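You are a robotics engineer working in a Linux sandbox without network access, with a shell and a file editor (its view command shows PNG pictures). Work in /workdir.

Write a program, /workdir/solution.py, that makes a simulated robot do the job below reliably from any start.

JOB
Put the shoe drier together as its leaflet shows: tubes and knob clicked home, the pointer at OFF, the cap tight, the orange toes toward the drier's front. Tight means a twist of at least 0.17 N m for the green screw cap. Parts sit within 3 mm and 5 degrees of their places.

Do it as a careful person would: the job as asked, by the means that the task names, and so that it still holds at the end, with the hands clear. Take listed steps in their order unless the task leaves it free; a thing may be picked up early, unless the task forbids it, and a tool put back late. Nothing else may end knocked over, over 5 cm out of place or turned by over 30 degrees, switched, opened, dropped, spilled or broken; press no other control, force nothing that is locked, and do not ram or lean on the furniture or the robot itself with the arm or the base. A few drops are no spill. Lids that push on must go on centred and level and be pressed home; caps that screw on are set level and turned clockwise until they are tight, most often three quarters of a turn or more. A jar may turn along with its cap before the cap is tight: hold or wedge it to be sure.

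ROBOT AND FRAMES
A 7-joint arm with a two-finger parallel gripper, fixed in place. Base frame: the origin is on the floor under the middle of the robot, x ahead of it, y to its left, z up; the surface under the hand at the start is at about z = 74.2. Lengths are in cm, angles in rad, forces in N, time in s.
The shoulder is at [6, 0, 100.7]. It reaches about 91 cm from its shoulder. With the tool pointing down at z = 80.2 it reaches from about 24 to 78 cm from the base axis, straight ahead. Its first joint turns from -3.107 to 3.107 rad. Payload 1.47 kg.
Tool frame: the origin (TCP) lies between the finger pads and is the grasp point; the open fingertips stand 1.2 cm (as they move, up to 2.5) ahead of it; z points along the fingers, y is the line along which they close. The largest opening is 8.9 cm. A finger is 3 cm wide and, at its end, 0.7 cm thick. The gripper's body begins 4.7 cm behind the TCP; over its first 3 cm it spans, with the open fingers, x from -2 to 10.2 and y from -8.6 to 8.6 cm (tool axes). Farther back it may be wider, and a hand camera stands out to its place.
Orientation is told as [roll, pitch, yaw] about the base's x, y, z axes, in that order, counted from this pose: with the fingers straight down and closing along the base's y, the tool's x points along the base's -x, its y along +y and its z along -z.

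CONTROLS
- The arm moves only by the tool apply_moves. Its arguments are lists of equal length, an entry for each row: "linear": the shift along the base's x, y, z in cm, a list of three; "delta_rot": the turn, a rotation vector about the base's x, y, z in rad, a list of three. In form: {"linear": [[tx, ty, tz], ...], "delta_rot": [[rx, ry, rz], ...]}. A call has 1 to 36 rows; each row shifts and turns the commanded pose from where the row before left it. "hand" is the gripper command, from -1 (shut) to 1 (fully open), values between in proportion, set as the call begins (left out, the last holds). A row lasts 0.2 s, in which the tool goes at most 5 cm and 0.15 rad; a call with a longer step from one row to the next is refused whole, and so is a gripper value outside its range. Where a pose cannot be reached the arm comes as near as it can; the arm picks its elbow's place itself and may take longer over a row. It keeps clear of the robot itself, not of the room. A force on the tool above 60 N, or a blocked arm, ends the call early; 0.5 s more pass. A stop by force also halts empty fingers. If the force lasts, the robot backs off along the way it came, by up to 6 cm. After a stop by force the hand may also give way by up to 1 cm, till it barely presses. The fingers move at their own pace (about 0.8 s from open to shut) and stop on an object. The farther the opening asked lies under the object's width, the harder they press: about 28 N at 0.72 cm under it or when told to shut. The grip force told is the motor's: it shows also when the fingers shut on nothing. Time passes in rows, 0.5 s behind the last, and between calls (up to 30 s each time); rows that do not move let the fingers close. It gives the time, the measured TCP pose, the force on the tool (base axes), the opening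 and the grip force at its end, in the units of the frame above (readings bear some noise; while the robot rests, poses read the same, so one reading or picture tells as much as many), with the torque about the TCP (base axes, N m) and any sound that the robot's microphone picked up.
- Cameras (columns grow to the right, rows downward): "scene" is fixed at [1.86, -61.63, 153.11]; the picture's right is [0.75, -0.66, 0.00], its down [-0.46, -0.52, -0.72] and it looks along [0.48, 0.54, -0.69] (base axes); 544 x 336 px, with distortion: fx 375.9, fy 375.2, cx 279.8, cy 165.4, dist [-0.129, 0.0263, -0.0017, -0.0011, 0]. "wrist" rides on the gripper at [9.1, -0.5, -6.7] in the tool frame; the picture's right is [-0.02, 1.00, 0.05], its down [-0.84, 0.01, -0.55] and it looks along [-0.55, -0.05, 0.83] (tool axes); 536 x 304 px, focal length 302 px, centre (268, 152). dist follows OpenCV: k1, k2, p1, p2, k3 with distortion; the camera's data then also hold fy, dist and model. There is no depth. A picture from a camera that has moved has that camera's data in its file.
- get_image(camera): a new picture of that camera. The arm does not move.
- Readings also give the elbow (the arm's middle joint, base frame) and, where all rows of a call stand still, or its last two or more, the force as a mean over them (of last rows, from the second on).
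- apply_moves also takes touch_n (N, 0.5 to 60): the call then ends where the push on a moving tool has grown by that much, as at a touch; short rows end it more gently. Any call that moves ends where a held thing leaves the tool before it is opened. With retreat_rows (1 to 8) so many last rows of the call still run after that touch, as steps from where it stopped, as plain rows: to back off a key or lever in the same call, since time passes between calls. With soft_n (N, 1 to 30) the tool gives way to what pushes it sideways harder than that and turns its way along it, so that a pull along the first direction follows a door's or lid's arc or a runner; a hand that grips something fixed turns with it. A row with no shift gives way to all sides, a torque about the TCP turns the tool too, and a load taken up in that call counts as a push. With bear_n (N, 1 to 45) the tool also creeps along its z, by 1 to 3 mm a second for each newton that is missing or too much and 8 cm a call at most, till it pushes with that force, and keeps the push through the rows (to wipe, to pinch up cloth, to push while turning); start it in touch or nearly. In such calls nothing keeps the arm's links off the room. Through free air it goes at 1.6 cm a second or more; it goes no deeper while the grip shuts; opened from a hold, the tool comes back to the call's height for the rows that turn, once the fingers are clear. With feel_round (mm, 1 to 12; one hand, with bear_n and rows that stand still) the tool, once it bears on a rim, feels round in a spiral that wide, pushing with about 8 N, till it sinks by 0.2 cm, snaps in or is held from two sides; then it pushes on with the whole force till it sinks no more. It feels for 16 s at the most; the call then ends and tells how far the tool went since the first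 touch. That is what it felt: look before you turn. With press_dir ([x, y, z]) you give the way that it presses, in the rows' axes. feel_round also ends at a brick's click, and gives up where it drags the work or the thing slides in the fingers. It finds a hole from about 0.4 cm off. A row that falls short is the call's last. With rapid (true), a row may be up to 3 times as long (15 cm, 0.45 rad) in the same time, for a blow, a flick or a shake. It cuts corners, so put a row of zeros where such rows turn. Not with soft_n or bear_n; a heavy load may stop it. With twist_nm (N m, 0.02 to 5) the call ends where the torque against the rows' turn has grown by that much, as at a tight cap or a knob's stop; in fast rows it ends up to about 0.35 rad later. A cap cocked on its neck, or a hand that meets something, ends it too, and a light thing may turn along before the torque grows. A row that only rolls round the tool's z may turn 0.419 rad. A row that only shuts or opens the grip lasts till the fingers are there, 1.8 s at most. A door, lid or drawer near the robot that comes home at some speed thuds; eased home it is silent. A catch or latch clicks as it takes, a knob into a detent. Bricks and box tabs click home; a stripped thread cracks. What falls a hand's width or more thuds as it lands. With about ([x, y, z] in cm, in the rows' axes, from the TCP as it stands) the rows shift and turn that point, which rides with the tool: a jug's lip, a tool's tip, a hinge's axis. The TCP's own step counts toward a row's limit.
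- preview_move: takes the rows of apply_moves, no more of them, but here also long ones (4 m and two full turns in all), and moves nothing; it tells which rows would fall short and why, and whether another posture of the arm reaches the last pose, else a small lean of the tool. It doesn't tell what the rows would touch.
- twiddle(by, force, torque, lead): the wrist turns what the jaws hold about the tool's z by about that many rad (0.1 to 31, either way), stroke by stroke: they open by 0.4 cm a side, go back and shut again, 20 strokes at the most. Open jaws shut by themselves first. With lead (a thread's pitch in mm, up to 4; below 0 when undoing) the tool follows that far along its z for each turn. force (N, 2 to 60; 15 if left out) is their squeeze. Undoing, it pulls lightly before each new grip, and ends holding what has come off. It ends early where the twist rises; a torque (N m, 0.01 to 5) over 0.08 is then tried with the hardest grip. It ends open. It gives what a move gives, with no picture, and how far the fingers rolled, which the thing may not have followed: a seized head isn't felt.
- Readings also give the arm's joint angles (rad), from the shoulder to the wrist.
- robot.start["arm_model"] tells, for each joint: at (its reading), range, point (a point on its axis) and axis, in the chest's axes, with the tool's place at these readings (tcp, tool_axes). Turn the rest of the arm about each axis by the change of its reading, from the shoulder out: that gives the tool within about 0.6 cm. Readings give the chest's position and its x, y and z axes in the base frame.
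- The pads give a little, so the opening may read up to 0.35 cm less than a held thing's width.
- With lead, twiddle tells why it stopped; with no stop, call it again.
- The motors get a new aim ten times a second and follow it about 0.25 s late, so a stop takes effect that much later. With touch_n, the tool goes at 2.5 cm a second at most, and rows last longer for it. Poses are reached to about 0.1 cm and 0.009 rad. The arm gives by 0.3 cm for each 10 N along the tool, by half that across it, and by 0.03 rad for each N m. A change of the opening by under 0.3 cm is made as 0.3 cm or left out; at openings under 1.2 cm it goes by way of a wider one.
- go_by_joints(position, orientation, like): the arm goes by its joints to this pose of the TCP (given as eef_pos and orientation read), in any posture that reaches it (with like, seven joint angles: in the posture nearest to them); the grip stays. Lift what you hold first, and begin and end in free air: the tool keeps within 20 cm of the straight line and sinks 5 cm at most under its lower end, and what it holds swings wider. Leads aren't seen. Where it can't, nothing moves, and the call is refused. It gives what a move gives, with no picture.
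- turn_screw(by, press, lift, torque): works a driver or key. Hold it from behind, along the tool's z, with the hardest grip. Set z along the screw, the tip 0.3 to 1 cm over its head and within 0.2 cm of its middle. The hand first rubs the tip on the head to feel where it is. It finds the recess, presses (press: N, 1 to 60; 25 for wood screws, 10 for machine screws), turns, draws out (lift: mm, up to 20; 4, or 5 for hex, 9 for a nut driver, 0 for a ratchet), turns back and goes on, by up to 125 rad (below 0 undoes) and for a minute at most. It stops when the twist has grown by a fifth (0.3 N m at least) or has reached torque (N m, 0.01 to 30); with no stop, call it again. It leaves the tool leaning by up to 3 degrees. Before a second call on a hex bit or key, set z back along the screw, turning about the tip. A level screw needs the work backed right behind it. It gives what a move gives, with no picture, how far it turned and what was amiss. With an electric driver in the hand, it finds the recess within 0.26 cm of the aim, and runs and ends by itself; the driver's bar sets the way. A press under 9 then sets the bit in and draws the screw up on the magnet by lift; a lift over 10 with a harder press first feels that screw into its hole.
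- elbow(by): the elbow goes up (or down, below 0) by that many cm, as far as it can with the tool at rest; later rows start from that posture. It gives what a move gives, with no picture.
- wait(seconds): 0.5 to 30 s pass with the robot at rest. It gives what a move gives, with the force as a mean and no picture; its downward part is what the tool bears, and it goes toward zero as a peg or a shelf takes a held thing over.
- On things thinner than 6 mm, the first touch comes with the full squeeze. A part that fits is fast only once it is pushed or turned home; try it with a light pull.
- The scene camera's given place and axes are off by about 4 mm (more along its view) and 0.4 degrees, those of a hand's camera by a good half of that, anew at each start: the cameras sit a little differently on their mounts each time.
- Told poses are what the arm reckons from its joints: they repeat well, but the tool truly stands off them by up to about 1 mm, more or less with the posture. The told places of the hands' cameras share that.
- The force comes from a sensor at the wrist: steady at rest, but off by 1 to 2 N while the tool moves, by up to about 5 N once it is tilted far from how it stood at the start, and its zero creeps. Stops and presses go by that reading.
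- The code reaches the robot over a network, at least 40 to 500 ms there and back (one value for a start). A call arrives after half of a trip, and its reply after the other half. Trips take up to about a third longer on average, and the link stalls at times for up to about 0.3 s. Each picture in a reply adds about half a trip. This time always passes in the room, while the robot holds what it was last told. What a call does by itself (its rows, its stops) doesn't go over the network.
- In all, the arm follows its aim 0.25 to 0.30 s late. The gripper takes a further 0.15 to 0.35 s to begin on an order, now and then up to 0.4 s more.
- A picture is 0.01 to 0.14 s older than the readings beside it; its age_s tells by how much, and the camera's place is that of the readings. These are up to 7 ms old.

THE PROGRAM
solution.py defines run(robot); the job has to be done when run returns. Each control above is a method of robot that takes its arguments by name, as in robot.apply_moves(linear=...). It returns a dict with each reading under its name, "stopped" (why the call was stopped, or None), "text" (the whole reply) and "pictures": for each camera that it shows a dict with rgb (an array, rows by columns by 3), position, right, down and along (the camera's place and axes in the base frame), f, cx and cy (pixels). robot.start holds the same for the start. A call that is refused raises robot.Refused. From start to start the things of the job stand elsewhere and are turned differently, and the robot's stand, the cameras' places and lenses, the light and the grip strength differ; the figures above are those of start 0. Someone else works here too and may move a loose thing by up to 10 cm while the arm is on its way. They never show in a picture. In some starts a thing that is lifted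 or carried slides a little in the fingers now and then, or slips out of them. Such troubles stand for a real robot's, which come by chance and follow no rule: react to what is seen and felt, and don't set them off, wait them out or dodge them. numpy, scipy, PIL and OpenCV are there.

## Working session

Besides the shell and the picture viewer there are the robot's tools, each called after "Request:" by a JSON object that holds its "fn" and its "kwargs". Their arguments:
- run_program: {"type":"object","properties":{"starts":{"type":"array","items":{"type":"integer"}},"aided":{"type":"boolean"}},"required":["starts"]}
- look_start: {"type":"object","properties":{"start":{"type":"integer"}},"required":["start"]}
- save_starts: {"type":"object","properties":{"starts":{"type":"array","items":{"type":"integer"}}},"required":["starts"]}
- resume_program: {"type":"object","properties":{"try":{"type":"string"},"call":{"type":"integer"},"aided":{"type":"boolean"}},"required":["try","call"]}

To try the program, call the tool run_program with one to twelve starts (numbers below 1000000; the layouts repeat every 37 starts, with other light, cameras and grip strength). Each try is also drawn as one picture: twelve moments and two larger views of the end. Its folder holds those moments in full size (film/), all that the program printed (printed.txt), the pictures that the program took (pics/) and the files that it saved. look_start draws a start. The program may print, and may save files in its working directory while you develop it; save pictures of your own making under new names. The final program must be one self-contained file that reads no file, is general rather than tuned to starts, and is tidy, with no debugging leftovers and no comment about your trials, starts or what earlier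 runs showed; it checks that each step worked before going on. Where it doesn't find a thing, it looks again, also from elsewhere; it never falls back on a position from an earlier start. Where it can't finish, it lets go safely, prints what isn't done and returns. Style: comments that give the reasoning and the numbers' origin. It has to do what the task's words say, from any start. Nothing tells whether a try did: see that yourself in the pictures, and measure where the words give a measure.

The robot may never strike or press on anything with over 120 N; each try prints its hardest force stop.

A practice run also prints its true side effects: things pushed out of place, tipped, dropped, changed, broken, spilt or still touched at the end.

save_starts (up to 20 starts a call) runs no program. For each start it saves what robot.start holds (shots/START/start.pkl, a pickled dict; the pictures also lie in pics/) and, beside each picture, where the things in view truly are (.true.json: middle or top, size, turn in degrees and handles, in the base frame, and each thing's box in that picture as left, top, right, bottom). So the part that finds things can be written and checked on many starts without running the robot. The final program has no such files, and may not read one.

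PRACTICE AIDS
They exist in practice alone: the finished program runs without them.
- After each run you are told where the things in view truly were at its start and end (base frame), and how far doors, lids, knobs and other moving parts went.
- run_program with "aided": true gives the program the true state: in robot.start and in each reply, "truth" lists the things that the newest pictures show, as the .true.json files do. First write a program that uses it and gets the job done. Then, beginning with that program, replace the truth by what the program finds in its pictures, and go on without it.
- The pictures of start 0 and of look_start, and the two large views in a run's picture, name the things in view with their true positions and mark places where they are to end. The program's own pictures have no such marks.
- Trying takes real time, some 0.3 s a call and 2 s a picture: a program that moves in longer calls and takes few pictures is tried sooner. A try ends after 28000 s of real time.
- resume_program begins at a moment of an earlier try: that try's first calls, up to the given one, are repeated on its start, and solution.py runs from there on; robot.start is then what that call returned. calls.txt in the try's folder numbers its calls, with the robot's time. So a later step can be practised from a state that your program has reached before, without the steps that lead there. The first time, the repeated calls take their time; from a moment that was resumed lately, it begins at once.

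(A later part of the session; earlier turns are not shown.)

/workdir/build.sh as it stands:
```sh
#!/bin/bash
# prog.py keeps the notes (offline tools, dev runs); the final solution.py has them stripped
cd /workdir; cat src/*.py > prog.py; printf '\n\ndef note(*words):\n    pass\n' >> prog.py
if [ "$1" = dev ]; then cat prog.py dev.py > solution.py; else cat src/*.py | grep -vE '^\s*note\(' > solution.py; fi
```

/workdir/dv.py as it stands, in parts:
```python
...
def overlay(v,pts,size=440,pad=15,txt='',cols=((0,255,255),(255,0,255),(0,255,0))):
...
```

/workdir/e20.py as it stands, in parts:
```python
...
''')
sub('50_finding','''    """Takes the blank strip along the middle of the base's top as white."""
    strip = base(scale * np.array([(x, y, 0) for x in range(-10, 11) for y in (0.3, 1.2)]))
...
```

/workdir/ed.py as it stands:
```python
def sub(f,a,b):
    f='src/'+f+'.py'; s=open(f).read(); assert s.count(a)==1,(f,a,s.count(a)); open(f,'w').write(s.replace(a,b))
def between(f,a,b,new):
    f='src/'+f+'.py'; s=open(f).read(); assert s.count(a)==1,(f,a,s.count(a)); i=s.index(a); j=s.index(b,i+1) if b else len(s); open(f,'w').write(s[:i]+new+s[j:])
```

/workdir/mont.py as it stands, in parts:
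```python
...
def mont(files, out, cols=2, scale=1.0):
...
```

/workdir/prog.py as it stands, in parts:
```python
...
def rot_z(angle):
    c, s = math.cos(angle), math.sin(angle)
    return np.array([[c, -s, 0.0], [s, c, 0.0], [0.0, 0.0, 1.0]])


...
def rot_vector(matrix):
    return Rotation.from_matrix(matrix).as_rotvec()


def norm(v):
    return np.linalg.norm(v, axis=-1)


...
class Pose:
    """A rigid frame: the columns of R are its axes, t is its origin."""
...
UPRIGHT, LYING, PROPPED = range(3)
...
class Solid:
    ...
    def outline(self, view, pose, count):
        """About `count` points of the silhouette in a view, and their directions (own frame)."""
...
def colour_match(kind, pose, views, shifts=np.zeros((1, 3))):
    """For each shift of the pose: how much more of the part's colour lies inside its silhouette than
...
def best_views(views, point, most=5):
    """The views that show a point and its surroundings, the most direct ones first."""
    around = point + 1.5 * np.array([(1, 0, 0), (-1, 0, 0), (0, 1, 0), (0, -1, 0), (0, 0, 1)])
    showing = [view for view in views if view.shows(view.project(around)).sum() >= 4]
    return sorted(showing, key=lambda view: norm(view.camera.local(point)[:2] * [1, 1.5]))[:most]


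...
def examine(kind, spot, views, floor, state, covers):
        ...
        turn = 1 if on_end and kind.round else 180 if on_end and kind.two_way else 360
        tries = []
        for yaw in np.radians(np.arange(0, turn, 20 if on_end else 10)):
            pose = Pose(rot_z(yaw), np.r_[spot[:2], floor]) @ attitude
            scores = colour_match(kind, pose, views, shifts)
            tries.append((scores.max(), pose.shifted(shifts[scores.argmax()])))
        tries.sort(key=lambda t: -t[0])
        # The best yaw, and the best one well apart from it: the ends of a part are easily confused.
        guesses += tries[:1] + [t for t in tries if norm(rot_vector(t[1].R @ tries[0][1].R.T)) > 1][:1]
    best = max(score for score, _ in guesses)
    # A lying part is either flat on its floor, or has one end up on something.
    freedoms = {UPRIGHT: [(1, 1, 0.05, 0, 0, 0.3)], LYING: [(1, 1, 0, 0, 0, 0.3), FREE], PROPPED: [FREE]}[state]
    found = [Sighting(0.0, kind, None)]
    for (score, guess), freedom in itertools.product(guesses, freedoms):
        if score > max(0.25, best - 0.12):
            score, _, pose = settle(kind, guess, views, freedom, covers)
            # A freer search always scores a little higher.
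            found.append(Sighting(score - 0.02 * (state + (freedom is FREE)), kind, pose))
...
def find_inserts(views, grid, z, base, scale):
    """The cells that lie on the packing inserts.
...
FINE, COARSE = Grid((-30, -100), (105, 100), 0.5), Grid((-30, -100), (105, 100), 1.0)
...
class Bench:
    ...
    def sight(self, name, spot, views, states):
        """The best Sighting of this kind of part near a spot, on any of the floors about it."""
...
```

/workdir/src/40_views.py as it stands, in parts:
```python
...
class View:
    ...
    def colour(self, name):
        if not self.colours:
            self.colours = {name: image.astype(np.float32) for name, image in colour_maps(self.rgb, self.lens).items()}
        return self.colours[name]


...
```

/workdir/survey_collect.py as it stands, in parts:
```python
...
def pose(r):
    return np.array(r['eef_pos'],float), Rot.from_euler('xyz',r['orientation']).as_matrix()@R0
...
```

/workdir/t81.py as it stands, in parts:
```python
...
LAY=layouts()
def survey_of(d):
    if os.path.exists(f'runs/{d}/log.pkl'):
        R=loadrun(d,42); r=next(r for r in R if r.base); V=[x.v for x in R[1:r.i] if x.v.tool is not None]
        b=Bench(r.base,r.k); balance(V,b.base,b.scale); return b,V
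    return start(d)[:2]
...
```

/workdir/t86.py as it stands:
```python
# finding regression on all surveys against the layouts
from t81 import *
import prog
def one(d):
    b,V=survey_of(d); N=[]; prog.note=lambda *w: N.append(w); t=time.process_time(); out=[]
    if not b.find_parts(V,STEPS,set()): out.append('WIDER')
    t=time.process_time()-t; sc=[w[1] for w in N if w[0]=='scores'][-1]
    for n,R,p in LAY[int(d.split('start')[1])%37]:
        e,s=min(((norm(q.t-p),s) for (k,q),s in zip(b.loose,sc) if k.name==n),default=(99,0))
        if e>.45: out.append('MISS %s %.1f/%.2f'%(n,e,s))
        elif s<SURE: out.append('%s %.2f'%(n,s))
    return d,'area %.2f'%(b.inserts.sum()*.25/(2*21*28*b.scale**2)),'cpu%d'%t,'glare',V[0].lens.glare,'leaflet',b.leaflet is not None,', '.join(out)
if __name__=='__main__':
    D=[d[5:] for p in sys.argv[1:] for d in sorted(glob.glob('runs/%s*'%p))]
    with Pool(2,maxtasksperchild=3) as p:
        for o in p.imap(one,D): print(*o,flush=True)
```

View /workdir/v/a.png

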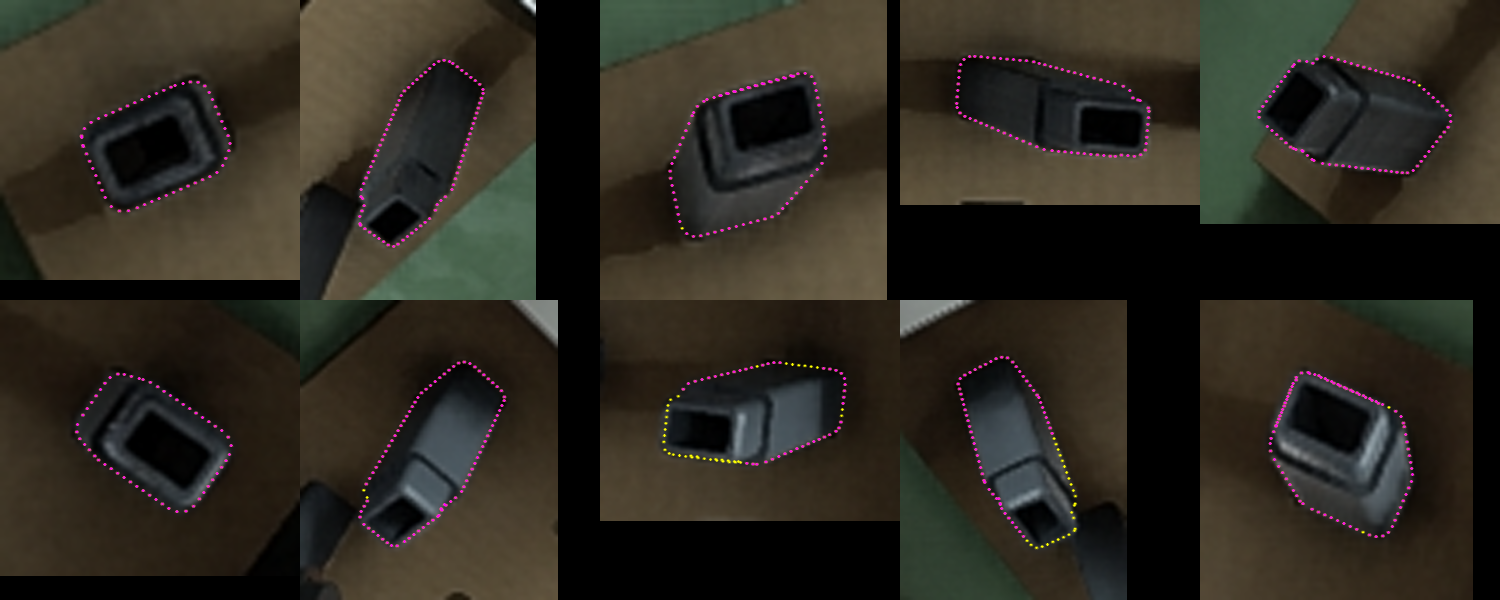

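```bash
cd /workdir && cat > t89.py <<'E'
from t81 import *
import prog
d,name=sys.argv[1:3]; b,V=survey_of(d)
L=LAY[int(d.split('start')[1])%37]; b.inserts=find_inserts(V,FINE,b.insert_top,b.base,b.scale)
s0=prog.settle
for n,R,p in L:
    if n!=name: continue
    P=Pose(R,p)
    def st(k,g,*a):
        r=s0(k,g,*a); print('  guess',g.t-p,round(np.degrees(g.yaw-P.yaw))%180,'->',r.pose.t-p,round(np.degrees(r.pose.yaw-P.yaw))%180,'%.2f'%r.score); return r
    prog.settle=st
    print(p); b.sight(n,P(b.kinds[n].middle),V,[UPRIGHT])
E
OMP_NUM_THREADS=1 python3 t89.py 044_start1008 "short tube"; OMP_NUM_THREADS=1 python3 t89.py 046_start208 "short tube"; OMP_NUM_THREADS=1 python3 t89.py 046_start214 "filter"; tail -n +51 v/t86.txt | grep -v "True $"; wc -l v/t86.txt
```

```text
[ 52.177 -27.152  73.833]
  guess [ 0.001 -0.005  0.106] 179 -> [0.005 0.01  0.087] 0 0.87
[56.689 15.339 73.816]
  guess [ 0.031 -0.958  0.123] 82 -> [-0.242 -0.485  0.112] 88 0.54
  guess [-0.048 -0.651  0.123] 102 -> [-0.211 -0.487  0.116] 93 0.54
[30.442 51.966 74.362]
  guess [ 0.002 -0.     0.15 ] 0 -> [0.052 0.018 0.104] 0 0.72
  guess [ 0.032 -0.001  0.15 ] 40 -> [ 0.033 -0.049  0.113] 9 0.69
[23.012 58.459 74.383]
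  guess [ 0.001 -0.001  0.128] 2 -> [ 0.017 -0.023  0.102] 0 0.81
[41.441 20.771 75.032]
  guess [-0.337  0.008  0.259] 16 -> [-0.119 -0.055  0.235] 6 0.63
  guess [-0.003  0.309  0.259] 136 -> [-0.19   0.084  0.246] 163 0.56
032_start179 area 1.05 cpu137 glare 190 leaflet True orange nozzle 0.70
55 v/t86.txt
```

```bash
cd /workdir && pkill -f t86.py; cat > e22.py <<'E'
from ed import *
sub('50_finding','''        guesses += tries[:1] + [t for t in tries if norm(rot_vector(t[1].R @ tries[0][1].R.T)) > 1][:1]
''','''        alike = np.array([tries[0][1].R @ rot_z(twin) for twin in kind.twins])
        guesses += tries[:1] + [t for t in tries if norm(rot_vector(alike @ t[1].R.T)).min() > 1][:1]
''')
E
python3 e22.py; ./build.sh; export OMP_NUM_THREADS=1; python3 t89.py 044_start1008 "short tube"; cp v/t86.txt v/t86_a.txt;  nohup timeout 9000 python3 t86.py 033 018 031 028 019 022 046 044 045 043 032 > v/t86.txt 2>&1 &
```

```text
[ 52.177 -27.152  73.833]
  guess [ 0.001 -0.005  0.106] 179 -> [0.005 0.01  0.087] 0 0.87
[56.689 15.339 73.816]
  guess [ 0.031 -0.958  0.123] 82 -> [-0.242 -0.485  0.112] 88 0.54
  guess [-0.026 -1.003  0.123] 142 -> [ 0.042 -0.584  0.121] 151 0.51
```

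```bash
cd /workdir && kill -- -$(cat /tmp/bash_jobs.1000/56afbe8f6a87/pid) 2>/dev/null; sleep 5; ps aux | grep "t8[0-9]" | head; git -C /workdir status 2>/dev/null | head -2; grep -n "alike" src/50_finding.py
```

```text
agent    22027  0.0  0.0   7696  3236 ?        S    10:52   0:00 timeout 9000 python3 t86.py 033 018 031 028 019 022 046 044 045 043 032
79:    """Fits a part to the views; the score (0 to 1) counts its colour and its edges alike."""
130:        alike = np.array([tries[0][1].R @ rot_z(twin) for twin in kind.twins])
131:        guesses += tries[:1] + [t for t in tries if norm(rot_vector(alike @ t[1].R.T)).min() > 1][:1]
```

```bash
cd /workdir && cat > t90.py <<'E'
from t81 import *
d,name=sys.argv[1:3]; b,V=survey_of(d)
L=LAY[int(d.split('start')[1])%37]; ims=[]
for n,R,p in L:
    if n!=name: continue
    P=Pose(R,p); k=b.packed[n] if p[2]>b.table+.4 else b.kinds[n]; W=best_views(V,P(k.middle))
    for v in W:
        print(getattr(v,'n',0),colour_match(k,P,[v],np.array([[0,0,0],[0,-1.,0]])),v.camera.t)
        raw=v.raw; v.raw=np.uint8(255*np.dstack([v.colour(k.colour)*.6,v.colour(k.colour)*.6,1-v.clear])); ims.append(overlay(v,[P(k.outline(v,P,120)[0])],300)); v.raw=raw
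mont(ims,'v/a.png',5,1.0)
E
OMP_NUM_THREADS=1 python3 t90.py 044_start1008 "short tube"
```

```text
22 [0.795 0.543] [ 52.461 -31.106 122.044]
49 [0.75  0.528] [ 44.061   6.662 115.575]
37 [0.776 0.506] [ 45.305 -17.12  122.026]
24 [0.808 0.57 ] [ 61.624  -5.577 121.994]
39 [0.79  0.399] [ 28.951 -36.236 122.016]
26 [0.487 0.463] [ 57.648  21.113 122.043]
44 [0.674 0.554] [ 60.777 -15.925 115.585]
24 [0.504 0.633] [ 61.624  -5.577 121.994]
42 [0.544 0.692] [ 41.75  -14.193 115.565]
34 [0.43  0.501] [ 47.899   9.276 122.006]
```

View /workdir/v/a.png

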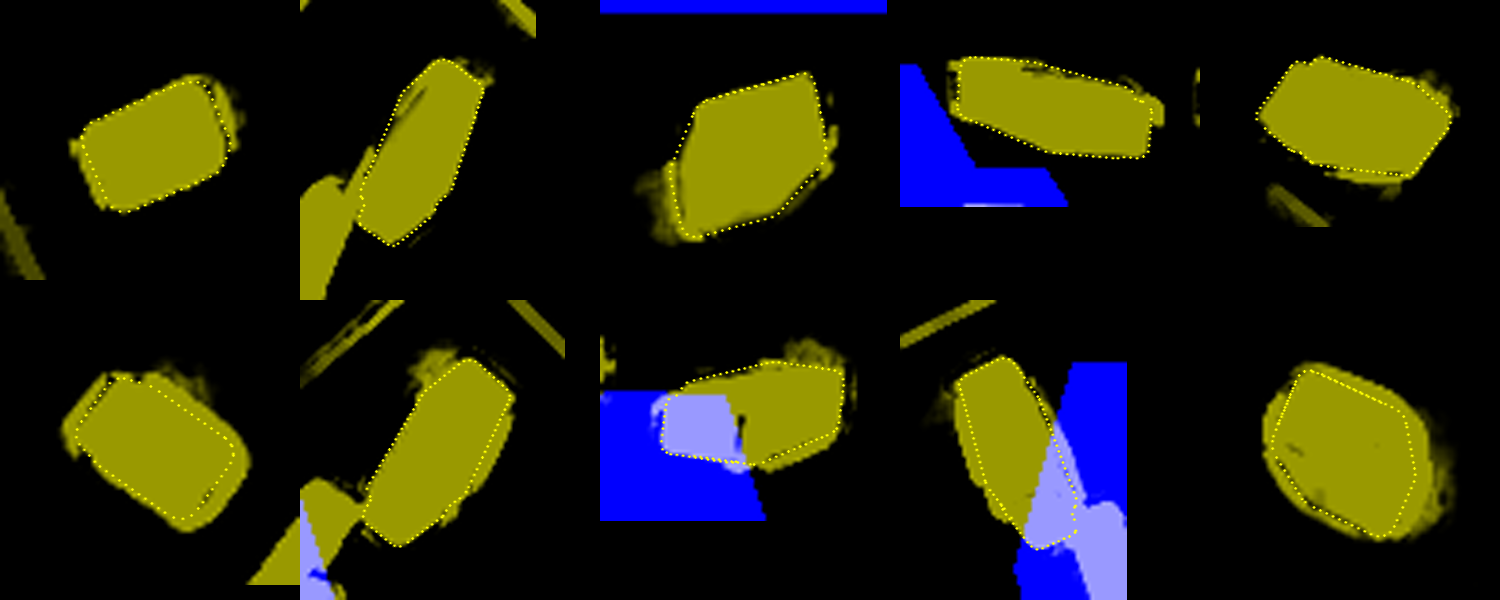

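```bash
cd /workdir && wc -l v/t86.txt && grep -v "True $" v/t86.txt | head -40; ps aux | grep t86 | head
```

```text
4 v/t86.txt
033_start182 area 1.04 cpu111 glare 175 leaflet True short tube 0.72
agent    22027  0.0  0.0   7696  3236 ?        S    10:52   0:00 timeout 9000 python3 t86.py 033 018 031 028 019 022 046 044 045 043 032
agent    22099  0.0  0.0   4320  2644 ?        S    10:56   0:00 grep t86
```

```bash
cd /workdir && cat src/40_views* 
```

```text
# ---------------------------------------------------------------------------------------------
# Pictures, and fitting known shapes to their edges
# ---------------------------------------------------------------------------------------------

class Lens:
    """What is learnt about a camera at this start: the error of its told place, and how it shows colours."""

    def __init__(self):
        self.error = np.zeros(6)  # shift and turn, in the camera's own axes
        self.gain = np.ones(3, np.float32)
        self.glare = 175  # the level from which colours wash out; higher in a camera that overexposes


def sample(image, pixels, mode=cv2.INTER_LINEAR):
    """The image's values at a two-dimensional array of pixel positions."""
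    return cv2.remap(image, pixels.astype(np.float32), None, mode)


def ramp(x, zero, one):
    return np.clip((x - zero) / (one - zero), 0, 1)


def disc(cells):
    return cv2.getStructuringElement(cv2.MORPH_ELLIPSE, (2 * round(cells) + 1,) * 2)


def colour_maps(rgb, lens):
    """How much (0 to 1) each pixel of a picture looks like each material.

    The logarithms of red / green and blue / green hardly change with shade or exposure. Typical values:
    blue (-0.65, 0.5), green (-0.7, -0.4), orange (0.6, -0.7), cedar and cardboard (0.2, -0.25),
    the mat (-0.22, -0.1), dark plastic (-0.03, 0.07).
    """
    ceiling = 255 * lens.gain.min()  # one for all channels, so that overexposed white stays white
    soft = cv2.GaussianBlur(np.minimum(rgb * lens.gain, ceiling), (0, 0), 0.7) + 8  # the offset calms dark grain
    red, blue = np.log(soft[..., 0] / soft[..., 1]), np.log(soft[..., 2] / soft[..., 1])
    light = soft.mean(2) / soft.mean()
    warm, green = 0.6 * red - 0.8 * blue, -0.85 * red - 0.52 * blue
    grey = ramp(np.hypot(red + 0.02, blue - 0.07), 0.3, 0.2) * ramp(warm, 0.12, 0.04) * ramp(green, 0.15, 0.08)
    glare = ramp(soft.max(2), lens.glare, lens.glare + 65)
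    faded, paled = 1 - 0.75 * glare, 1 - 0.5 * glare
    # Overexposed, orange turns yellow and blue turns cyan: the channel at the ceiling is guessed from the others,
    # less as much as cardboard and the mat would give.
    full_red = np.where(soft[..., 0] > ceiling + 2, np.maximum(red, -0.7 * blue - 0.1), red)
    full_blue = np.where(soft[..., 2] > ceiling + 2, np.maximum(blue, -0.7 * red - 0.1), blue)
    sheen = 0.6 * ramp(blue, 0.03, 0.08)  # a lit face of dark plastic keeps its bluish tint, which white things lack
    dark = np.maximum(grey * ramp(light - sheen, 1.15, 0.8), ramp(light, 0.3, 0.2))
    # Blur tints a dark thing's border with the colour of bright ground. Its true edge is halfway up in brightness.
    low, high = cv2.erode(light, disc(3)), cv2.dilate(light, disc(3))
    dark_side = ramp((light - low) / (high - low + 1e-3), 0.65, 0.4) * ramp(high / low, 1.2, 1.5)
    border = cv2.dilate(dark, disc(3)) * dark_side
    return {
        "blue": (ramp((0.6 * full_blue - 0.8 * red) / faded, 0.28, 0.48) * ramp(full_blue / faded, 0.1, 0.2)
                 * ramp(red / faded, -0.1, -0.2)),
        "green": ramp(green / paled, 0.36, 0.52) * ramp(blue / paled, -0.1, -0.2) * ramp(red / paled, -0.15, -0.3),
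        "orange": (ramp((0.6 * full_red - 0.8 * blue) / faded, 0.38, 0.58) * ramp(full_red / faded, 0.18, 0.3)
                   * ramp(blue / faded, -0.2, -0.3)),
        "wood": (ramp(warm, 0.06, 0.16) * ramp(warm, 0.8, 0.6) * ramp(red, 0.0, 0.08) * ramp(blue, 0.0, -0.06)
                 * ramp(blue + 1.3 * red, -0.38, -0.25)),
        "dark": np.maximum(dark, border),
        "grey": np.max([grey, dark, border], axis=0),
        "mat": ramp(green, 0.06, 0.12) * ramp(green, 0.55, 0.45) * ramp(blue, 0.16, 0.08) * ramp(red, 0.0, -0.06),
        "pale": ramp(np.hypot(red, blue), 0.25, 0.18) * ramp(light, 0.45, 0.6),
    }


def camera_pose(picture):
    return Pose(np.array([picture["right"], picture["down"], picture["along"]]).T, picture["position"])


class View:
    """One picture, with the tool's pose and opening if it is the hand camera's."""

    def __init__(self, picture, lens, tool=None, opening=None):
        self.raw, self.lens, self.tool = picture["rgb"], lens, tool
        self.rgb = self.raw.astype(np.float32)
        self.grey = self.rgb.mean(2)
        self.faintest = 2 + 2.5 * np.median(norm(np.diff(self.rgb, axis=1)))  # a weaker edge may be mere grain
        self.told, self.f = camera_pose(picture), picture["f"]
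        self.centre = np.array([picture["cx"], picture["cy"]]) - 0.5  # pixel centres are whole numbers
        self.distortion = picture.get("dist")
        self.colours = {}
        self.correct()
        self.clear = np.zeros(self.grey.shape, np.uint8)  # 1 where neither border nor finger is in the way
        self.clear[3:-3, 3:-3] = 1
        if tool is not None:
            for box in finger_boxes(opening)[[0, 1, 2, 4, 5, 6]]:
                corners = box_corners(box[None] + [[-0.15], [0.15]])
                cv2.fillConvexPoly(self.clear, cv2.convexHull(self.project(tool(corners)).astype(np.int32)), 0)

    def correct(self):
        """Takes over what is now known about the lens."""
        self.camera = self.told @ Pose(rot(self.lens.error[3:]), self.lens.error[:3])
        self.colours = {}

    def project(self, points):
        local = self.camera.local(points)
        flat = local[..., :2] / np.maximum(local[..., 2:], 0.5)
        if self.distortion is not None:
            r2 = np.minimum((flat ** 2).sum(-1, keepdims=True), 1.5)
            flat = flat * (1 + self.distortion[0] * r2 + self.distortion[1] * r2 ** 2)
        return flat * self.f + self.centre

    def project_edges(self, pose, points, directions):
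        """Pixels of edge points, and the unit normals that point out of the outline."""
        at = self.project(pose(points))
        tangent = unit(self.project(pose(points + 0.01 * directions)) - at)
        return at, np.c_[-tangent[:, 1], tangent[:, 0]]

    def on_level(self, pixels, z):
        """Where the pixels' rays meet the height z."""
        rays = np.c_[(pixels - self.centre) / self.f, np.ones(len(pixels))] @ self.camera.R.T
        return self.camera.t + rays * ((z - self.camera.t[2]) / np.minimum(rays[:, 2], -1e-3))[:, None]

    def shows(self, pixels, mask=None):
        mask = self.clear if mask is None else mask
        column = np.clip(np.round(pixels[..., 0]), 0, mask.shape[1] - 1).astype(int)
        row = np.clip(np.round(pixels[..., 1]), 0, mask.shape[0] - 1).astype(int)
        return mask[row, column] > 0

    def without(self, solids):
        """The clear pixels that none of these (solid, pose) covers or borders on."""
        covered = np.zeros_like(self.clear)
        for solid, pose in solids:
            if self.camera.local(pose(solid.middle))[2] > 1:
                solid.paint(covered, self.project(pose(solid.vertices)))
        return self.clear & (1 - cv2.dilate(covered, np.ones((7, 7), np.uint8)))

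    def colour(self, name):
        if not self.colours:
            self.colours = {name: image.astype(np.float32) for name, image in colour_maps(self.rgb, self.lens).items()}
        return self.colours[name]


def find_edges(image, at, normals, reach, sign, least):
    """Searches along each normal for a step of at least `least` per pixel. `sign` tells whether a
    one-channel image rises or falls there. Gives the offsets (sub-pixel) and where one was found."""
    steps = np.arange(-reach - 1, reach + 1.01, 0.25)
    profile = sample(image, at[:, None] + steps[:, None] * normals[:, None], cv2.INTER_CUBIC)
    slope = profile[:, 4:] - profile[:, :-4]
    slope = norm(slope) if slope.ndim == 3 else slope * np.reshape(sign, (-1, 1))
    before, here, after, steps = slope[:, :-2], slope[:, 1:-1], slope[:, 2:], steps[3:-3]
    peak = (here >= before) & (here > after) & (here > least)
    best = np.arange(len(at)), np.argmax(peak * np.sqrt(np.abs(here)) * np.exp(-0.5 * (steps / reach) ** 2), 1)
    bend = np.minimum(before[best] - 2 * here[best] + after[best], -1e-6)
    return steps[best[1]] + 0.125 * np.clip((before[best] - after[best]) / bend, -1, 1), peak[best]


# One view's evidence: points of the model (its own frame), the pixels at which their edges were
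# found, the edges' normals, and how many points were looked for.
Matches = namedtuple("Matches", "view points pixels normals sought")
Fit = namedtuple("Fit", "pose growth support count")
EDGE_NOISE = 1.0  # px; more than one edge point's own noise, since neighbours err together
POSTURE_NOISE = np.array([0.03] * 3 + [0.0007] * 3)  # how the told pose's error differs between views


def match_edges(view, pose, points, directions, mask, image, reach, sign, least):
    at, normals = view.project_edges(pose, points, directions)
    seen = view.shows(at, mask)
    if not seen.any():
        return None
    points, at, normals = points[seen], at[seen], normals[seen]
    offset, found = find_edges(image, at, normals, reach, sign[seen] if np.ndim(sign) else sign, least)
    return Matches(view, points[found], (at + offset[:, None] * normals)[found], normals[found], len(at))


def fit_pose(start, views, match, reaches, freedom, frame=None, calibrate=False):
    """Moves a model until its edges lie on the pictures' edges (robust Gauss-Newton).

    match(view, pose, growth, reach) gives a view's Matches. `freedom` holds the expected errors of
    `start`: three shifts and three turns in the axes of `frame` (level, at the model's origin, if left
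    out). With `calibrate`, the model's size and the error of the camera's mount are fitted as well.
    """
    frame = frame or Pose(np.eye(3), start.t)
    lens = views[0].lens
    size = 13 if calibrate else 6
    prior = np.diag(1 / np.maximum(np.r_[freedom, 0.1, [0.2] * 3, [0.004] * 3][:size], 1e-5) ** 2)
    wobble = np.diag(1 / (POSTURE_NOISE * (1 if len(views) > 1 else 1e-3)) ** 2)
    x = np.r_[np.zeros(7), lens.error]

    def placed():
        return start.turned(frame.R @ x[3:6], frame.t).shifted(frame.R @ x[:3])

    for reach in reaches:
        grown = 1 + x[6]
        evidence = [m for m in (match(view, placed(), grown, reach) for view in views) if m]
        for _ in range(3):
            pose, hessian, gradient, close = placed(), prior.copy(), prior @ x[:size], 0
            for view, points, pixels, normals, _ in evidence:
                world = pose(points * (1 + x[6]) / grown)
                local = view.camera.local(world)
                miss = ((view.project(world) - pixels) * normals).sum(1)
                # How the miss changes as the point moves, in the camera's axes and in the room's.
                pull = view.f / local[:, 2:] * np.c_[normals, -(normals * local[:, :2]).sum(1) / local[:, 2]]
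                push = pull @ view.camera.R.T
                by_camera = -np.c_[pull, np.cross(local, pull)]
                by_model = np.c_[push @ frame.R, np.cross(world - frame(x[:3]), push) @ frame.R,
                                 (push * (world - pose.t)).sum(1), by_camera][:, :size]
                weight = 1 / (1 + (miss / (0.3 * reach)) ** 2)[:, None] / EDGE_NOISE ** 2
                # Each view's own small pose error is solved for and taken out (Schur complement).
                mixed = by_model.T @ (weight * by_camera)
                relief = mixed @ np.linalg.inv(by_camera.T @ (weight * by_camera) + wobble)
                hessian += by_model.T @ (weight * by_model) - relief @ mixed.T
                gradient += (weight * by_model).T @ miss - relief @ ((weight * by_camera).T @ miss)
                close += (np.abs(miss) < 1.2).sum()
            x[:size] -= np.linalg.solve(hessian, gradient)
            if calibrate:
                lens.error = x[7:].copy()
                for view in views:
                    view.correct()
    sought = sum(m.sought for m in evidence)
    return Fit(placed(), 1 + x[6], close / max(sought, 1), close)


class Grid:
    """A level raster over part of the room; rows run along y, columns along x."""

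    def __init__(self, low, high, cell):
        self.low, self.cell = np.asarray(low, float)[:2], cell
        self.x, self.y = np.meshgrid(np.arange(low[0], high[0], cell), np.arange(low[1], high[1], cell))

    def pixels(self, view, z):
        return view.project(np.dstack([self.x, self.y, np.full_like(self.x, z)]))

    def value(self, image, points):
        column, row = np.round((points[..., :2] - self.low) / self.cell).astype(int).T
        return image[np.clip(row, 0, image.shape[0] - 1), np.clip(column, 0, image.shape[1] - 1)]

    def point(self, row, column, z):
        return np.r_[self.low + self.cell * np.array([column, row]), z]


def spot_base(view, grid, z, scales, yaws):
    """Best match (score, pose, scale) of the base's top, white with dark holes, in one view."""
    pixels = grid.pixels(view, z)
    whiteness = cv2.GaussianBlur(view.rgb.min(2), (0, 0), 0.8)
    plan = np.where(view.shows(pixels), sample(whiteness, pixels), whiteness.mean()).astype(np.float32)
    # A faint pattern keeps the normalised match from blowing up where the picture is blank.
    plan += 12 * (np.indices(plan.shape).sum(0) % 2).astype(np.float32)
    half = int(16.5 / grid.cell)
    best = (-1.0, None, None)
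    for scale, yaw in itertools.product(scales, yaws):
        def patch(*outlines):
            image = np.zeros((2 * half + 1,) * 2, np.float32)
            for outline in outlines:
                corners = outline * scale @ rot_z(yaw)[:2, :2].T / grid.cell + half
                cv2.fillConvexPoly(image, np.round(corners * 16).astype(np.int32), 1, cv2.LINE_8, 4)
            return image

        def mean(weights, image=plan):
            return cv2.filter2D(image, -1, weights / weights.sum(), borderType=cv2.BORDER_REPLICATE)

        holes = [patch(rounded_rectangle(1.3, 0.9, 0.3) + c) for c in FRONT_SOCKETS + BACK_SOCKETS]
        marks = patch(*[rounded_rectangle(2.2, 1.8, 0.3) + c for c in FRONT_SOCKETS + BACK_SOCKETS],
                      rounded_rectangle(1.1, 2.8, 0.1) + SLOT, rounded_rectangle(2.4, 2.4, 2.4) + NECK,
                      rounded_rectangle(1.8, 1.8, 1.8) + SHAFT)
        face = patch(rounded_rectangle(11.2, 6.2, 1.5)) * (1 - marks)
        around = patch(rounded_rectangle(13.6, 8.6, 3)) - patch(rounded_rectangle(12.4, 7.4, 2))
        white = mean(face)
        uneven = np.sqrt(np.maximum(mean(face, plan ** 2) - white ** 2, 0))
        score = (white - 0.65 * mean(sum(holes)) - 0.35 * mean(around) - uneven) / (white + 20)
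        row, column = np.unravel_index(score.argmax(), score.shape)
        if score[row, column] > best[0]:
            best = (score[row, column], Pose(rot_z(yaw), grid.point(row, column, z)), scale)
    return best


def part_matcher(kind, covers=(), count=120):
    """Matches a part's silhouette: by its colour from afar, then by any sharp edge."""
    masks = {}

    def match(view, pose, _, reach):
        if view not in masks:
            distance = norm(pose(kind.middle) - view.camera.t)
            masks[view] = view.without([(solid, at) for solid, at in covers
                                        if norm(at(solid.middle) - view.camera.t) < distance])
        points, directions = kind.outline(view, pose, count)
        if reach > 2:
            return match_edges(view, pose, points, directions, masks[view], view.colour(kind.colour), reach, -1, 0.1)
        return match_edges(view, pose, points, directions, masks[view], view.rgb, reach, 1, view.faintest)

    return match


def base_matcher(scale, fitted=(), covers=()):
    """Matches the rims on the base's top, its outline and the `fitted` (kind, pose in the base's frame),
    leaving out what `covers` (solid, pose) hide."""
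    body, known = Solid(BASE_SECTIONS, scale, 6), {}

    def match(view, pose, growth, reach):
        if view not in known:
            placed = [(kind, pose @ at) for kind, at in fitted]
            known[view] = (view.without([*covers, *placed]),
                           [part_matcher(part[0], [*covers, *(other for other in placed if other is not part)], 50)
                            for part in placed])
        mask, matchers = known[view]
        points, directions, signs = BASE_RIMS
        border, along = body.outline(view, pose, 200)
        found = [match_edges(view, pose, points * scale * growth, directions, mask, view.grey, reach, signs, 5),
                 match_edges(view, pose, border * growth, along, mask, view.rgb, reach, 1, view.faintest)]
        for (_, at), matcher in zip(fitted, matchers):
            matches = matcher(view, pose @ at, 1, reach)
            found.append(matches and matches._replace(points=at(matches.points)))
        if not any(found):
            return None
        _, points, pixels, normals, sought = zip(*filter(None, found))
        return Matches(view, np.concatenate(points), np.concatenate(pixels), np.concatenate(normals), sum(sought))

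    return match
```

```bash
cd /workdir && cp solution.py /tmp/sol_before.py && ./build.sh && cmp solution.py /tmp/sol_before.py; python3 -m py_compile solution.py && awk 'length>120' solution.py; python3 unused.py; wc -l solution.py; cat v/t86.txt
```

```text
unused def run 2318
unused arg match _ 728
2325 solution.py
033_start181 area 1.05 cpu34 glare 175 leaflet True 
033_start182 area 1.04 cpu111 glare 175 leaflet True short tube 0.72
033_start183 area 1.04 cpu32 glare 175 leaflet True 
033_start184 area 1.04 cpu38 glare 175 leaflet True 
033_start185 area 1.05 cpu100 glare 175 leaflet True WIDER, long tube 0.70, MISS orange nozzle 47.8/0.94
```

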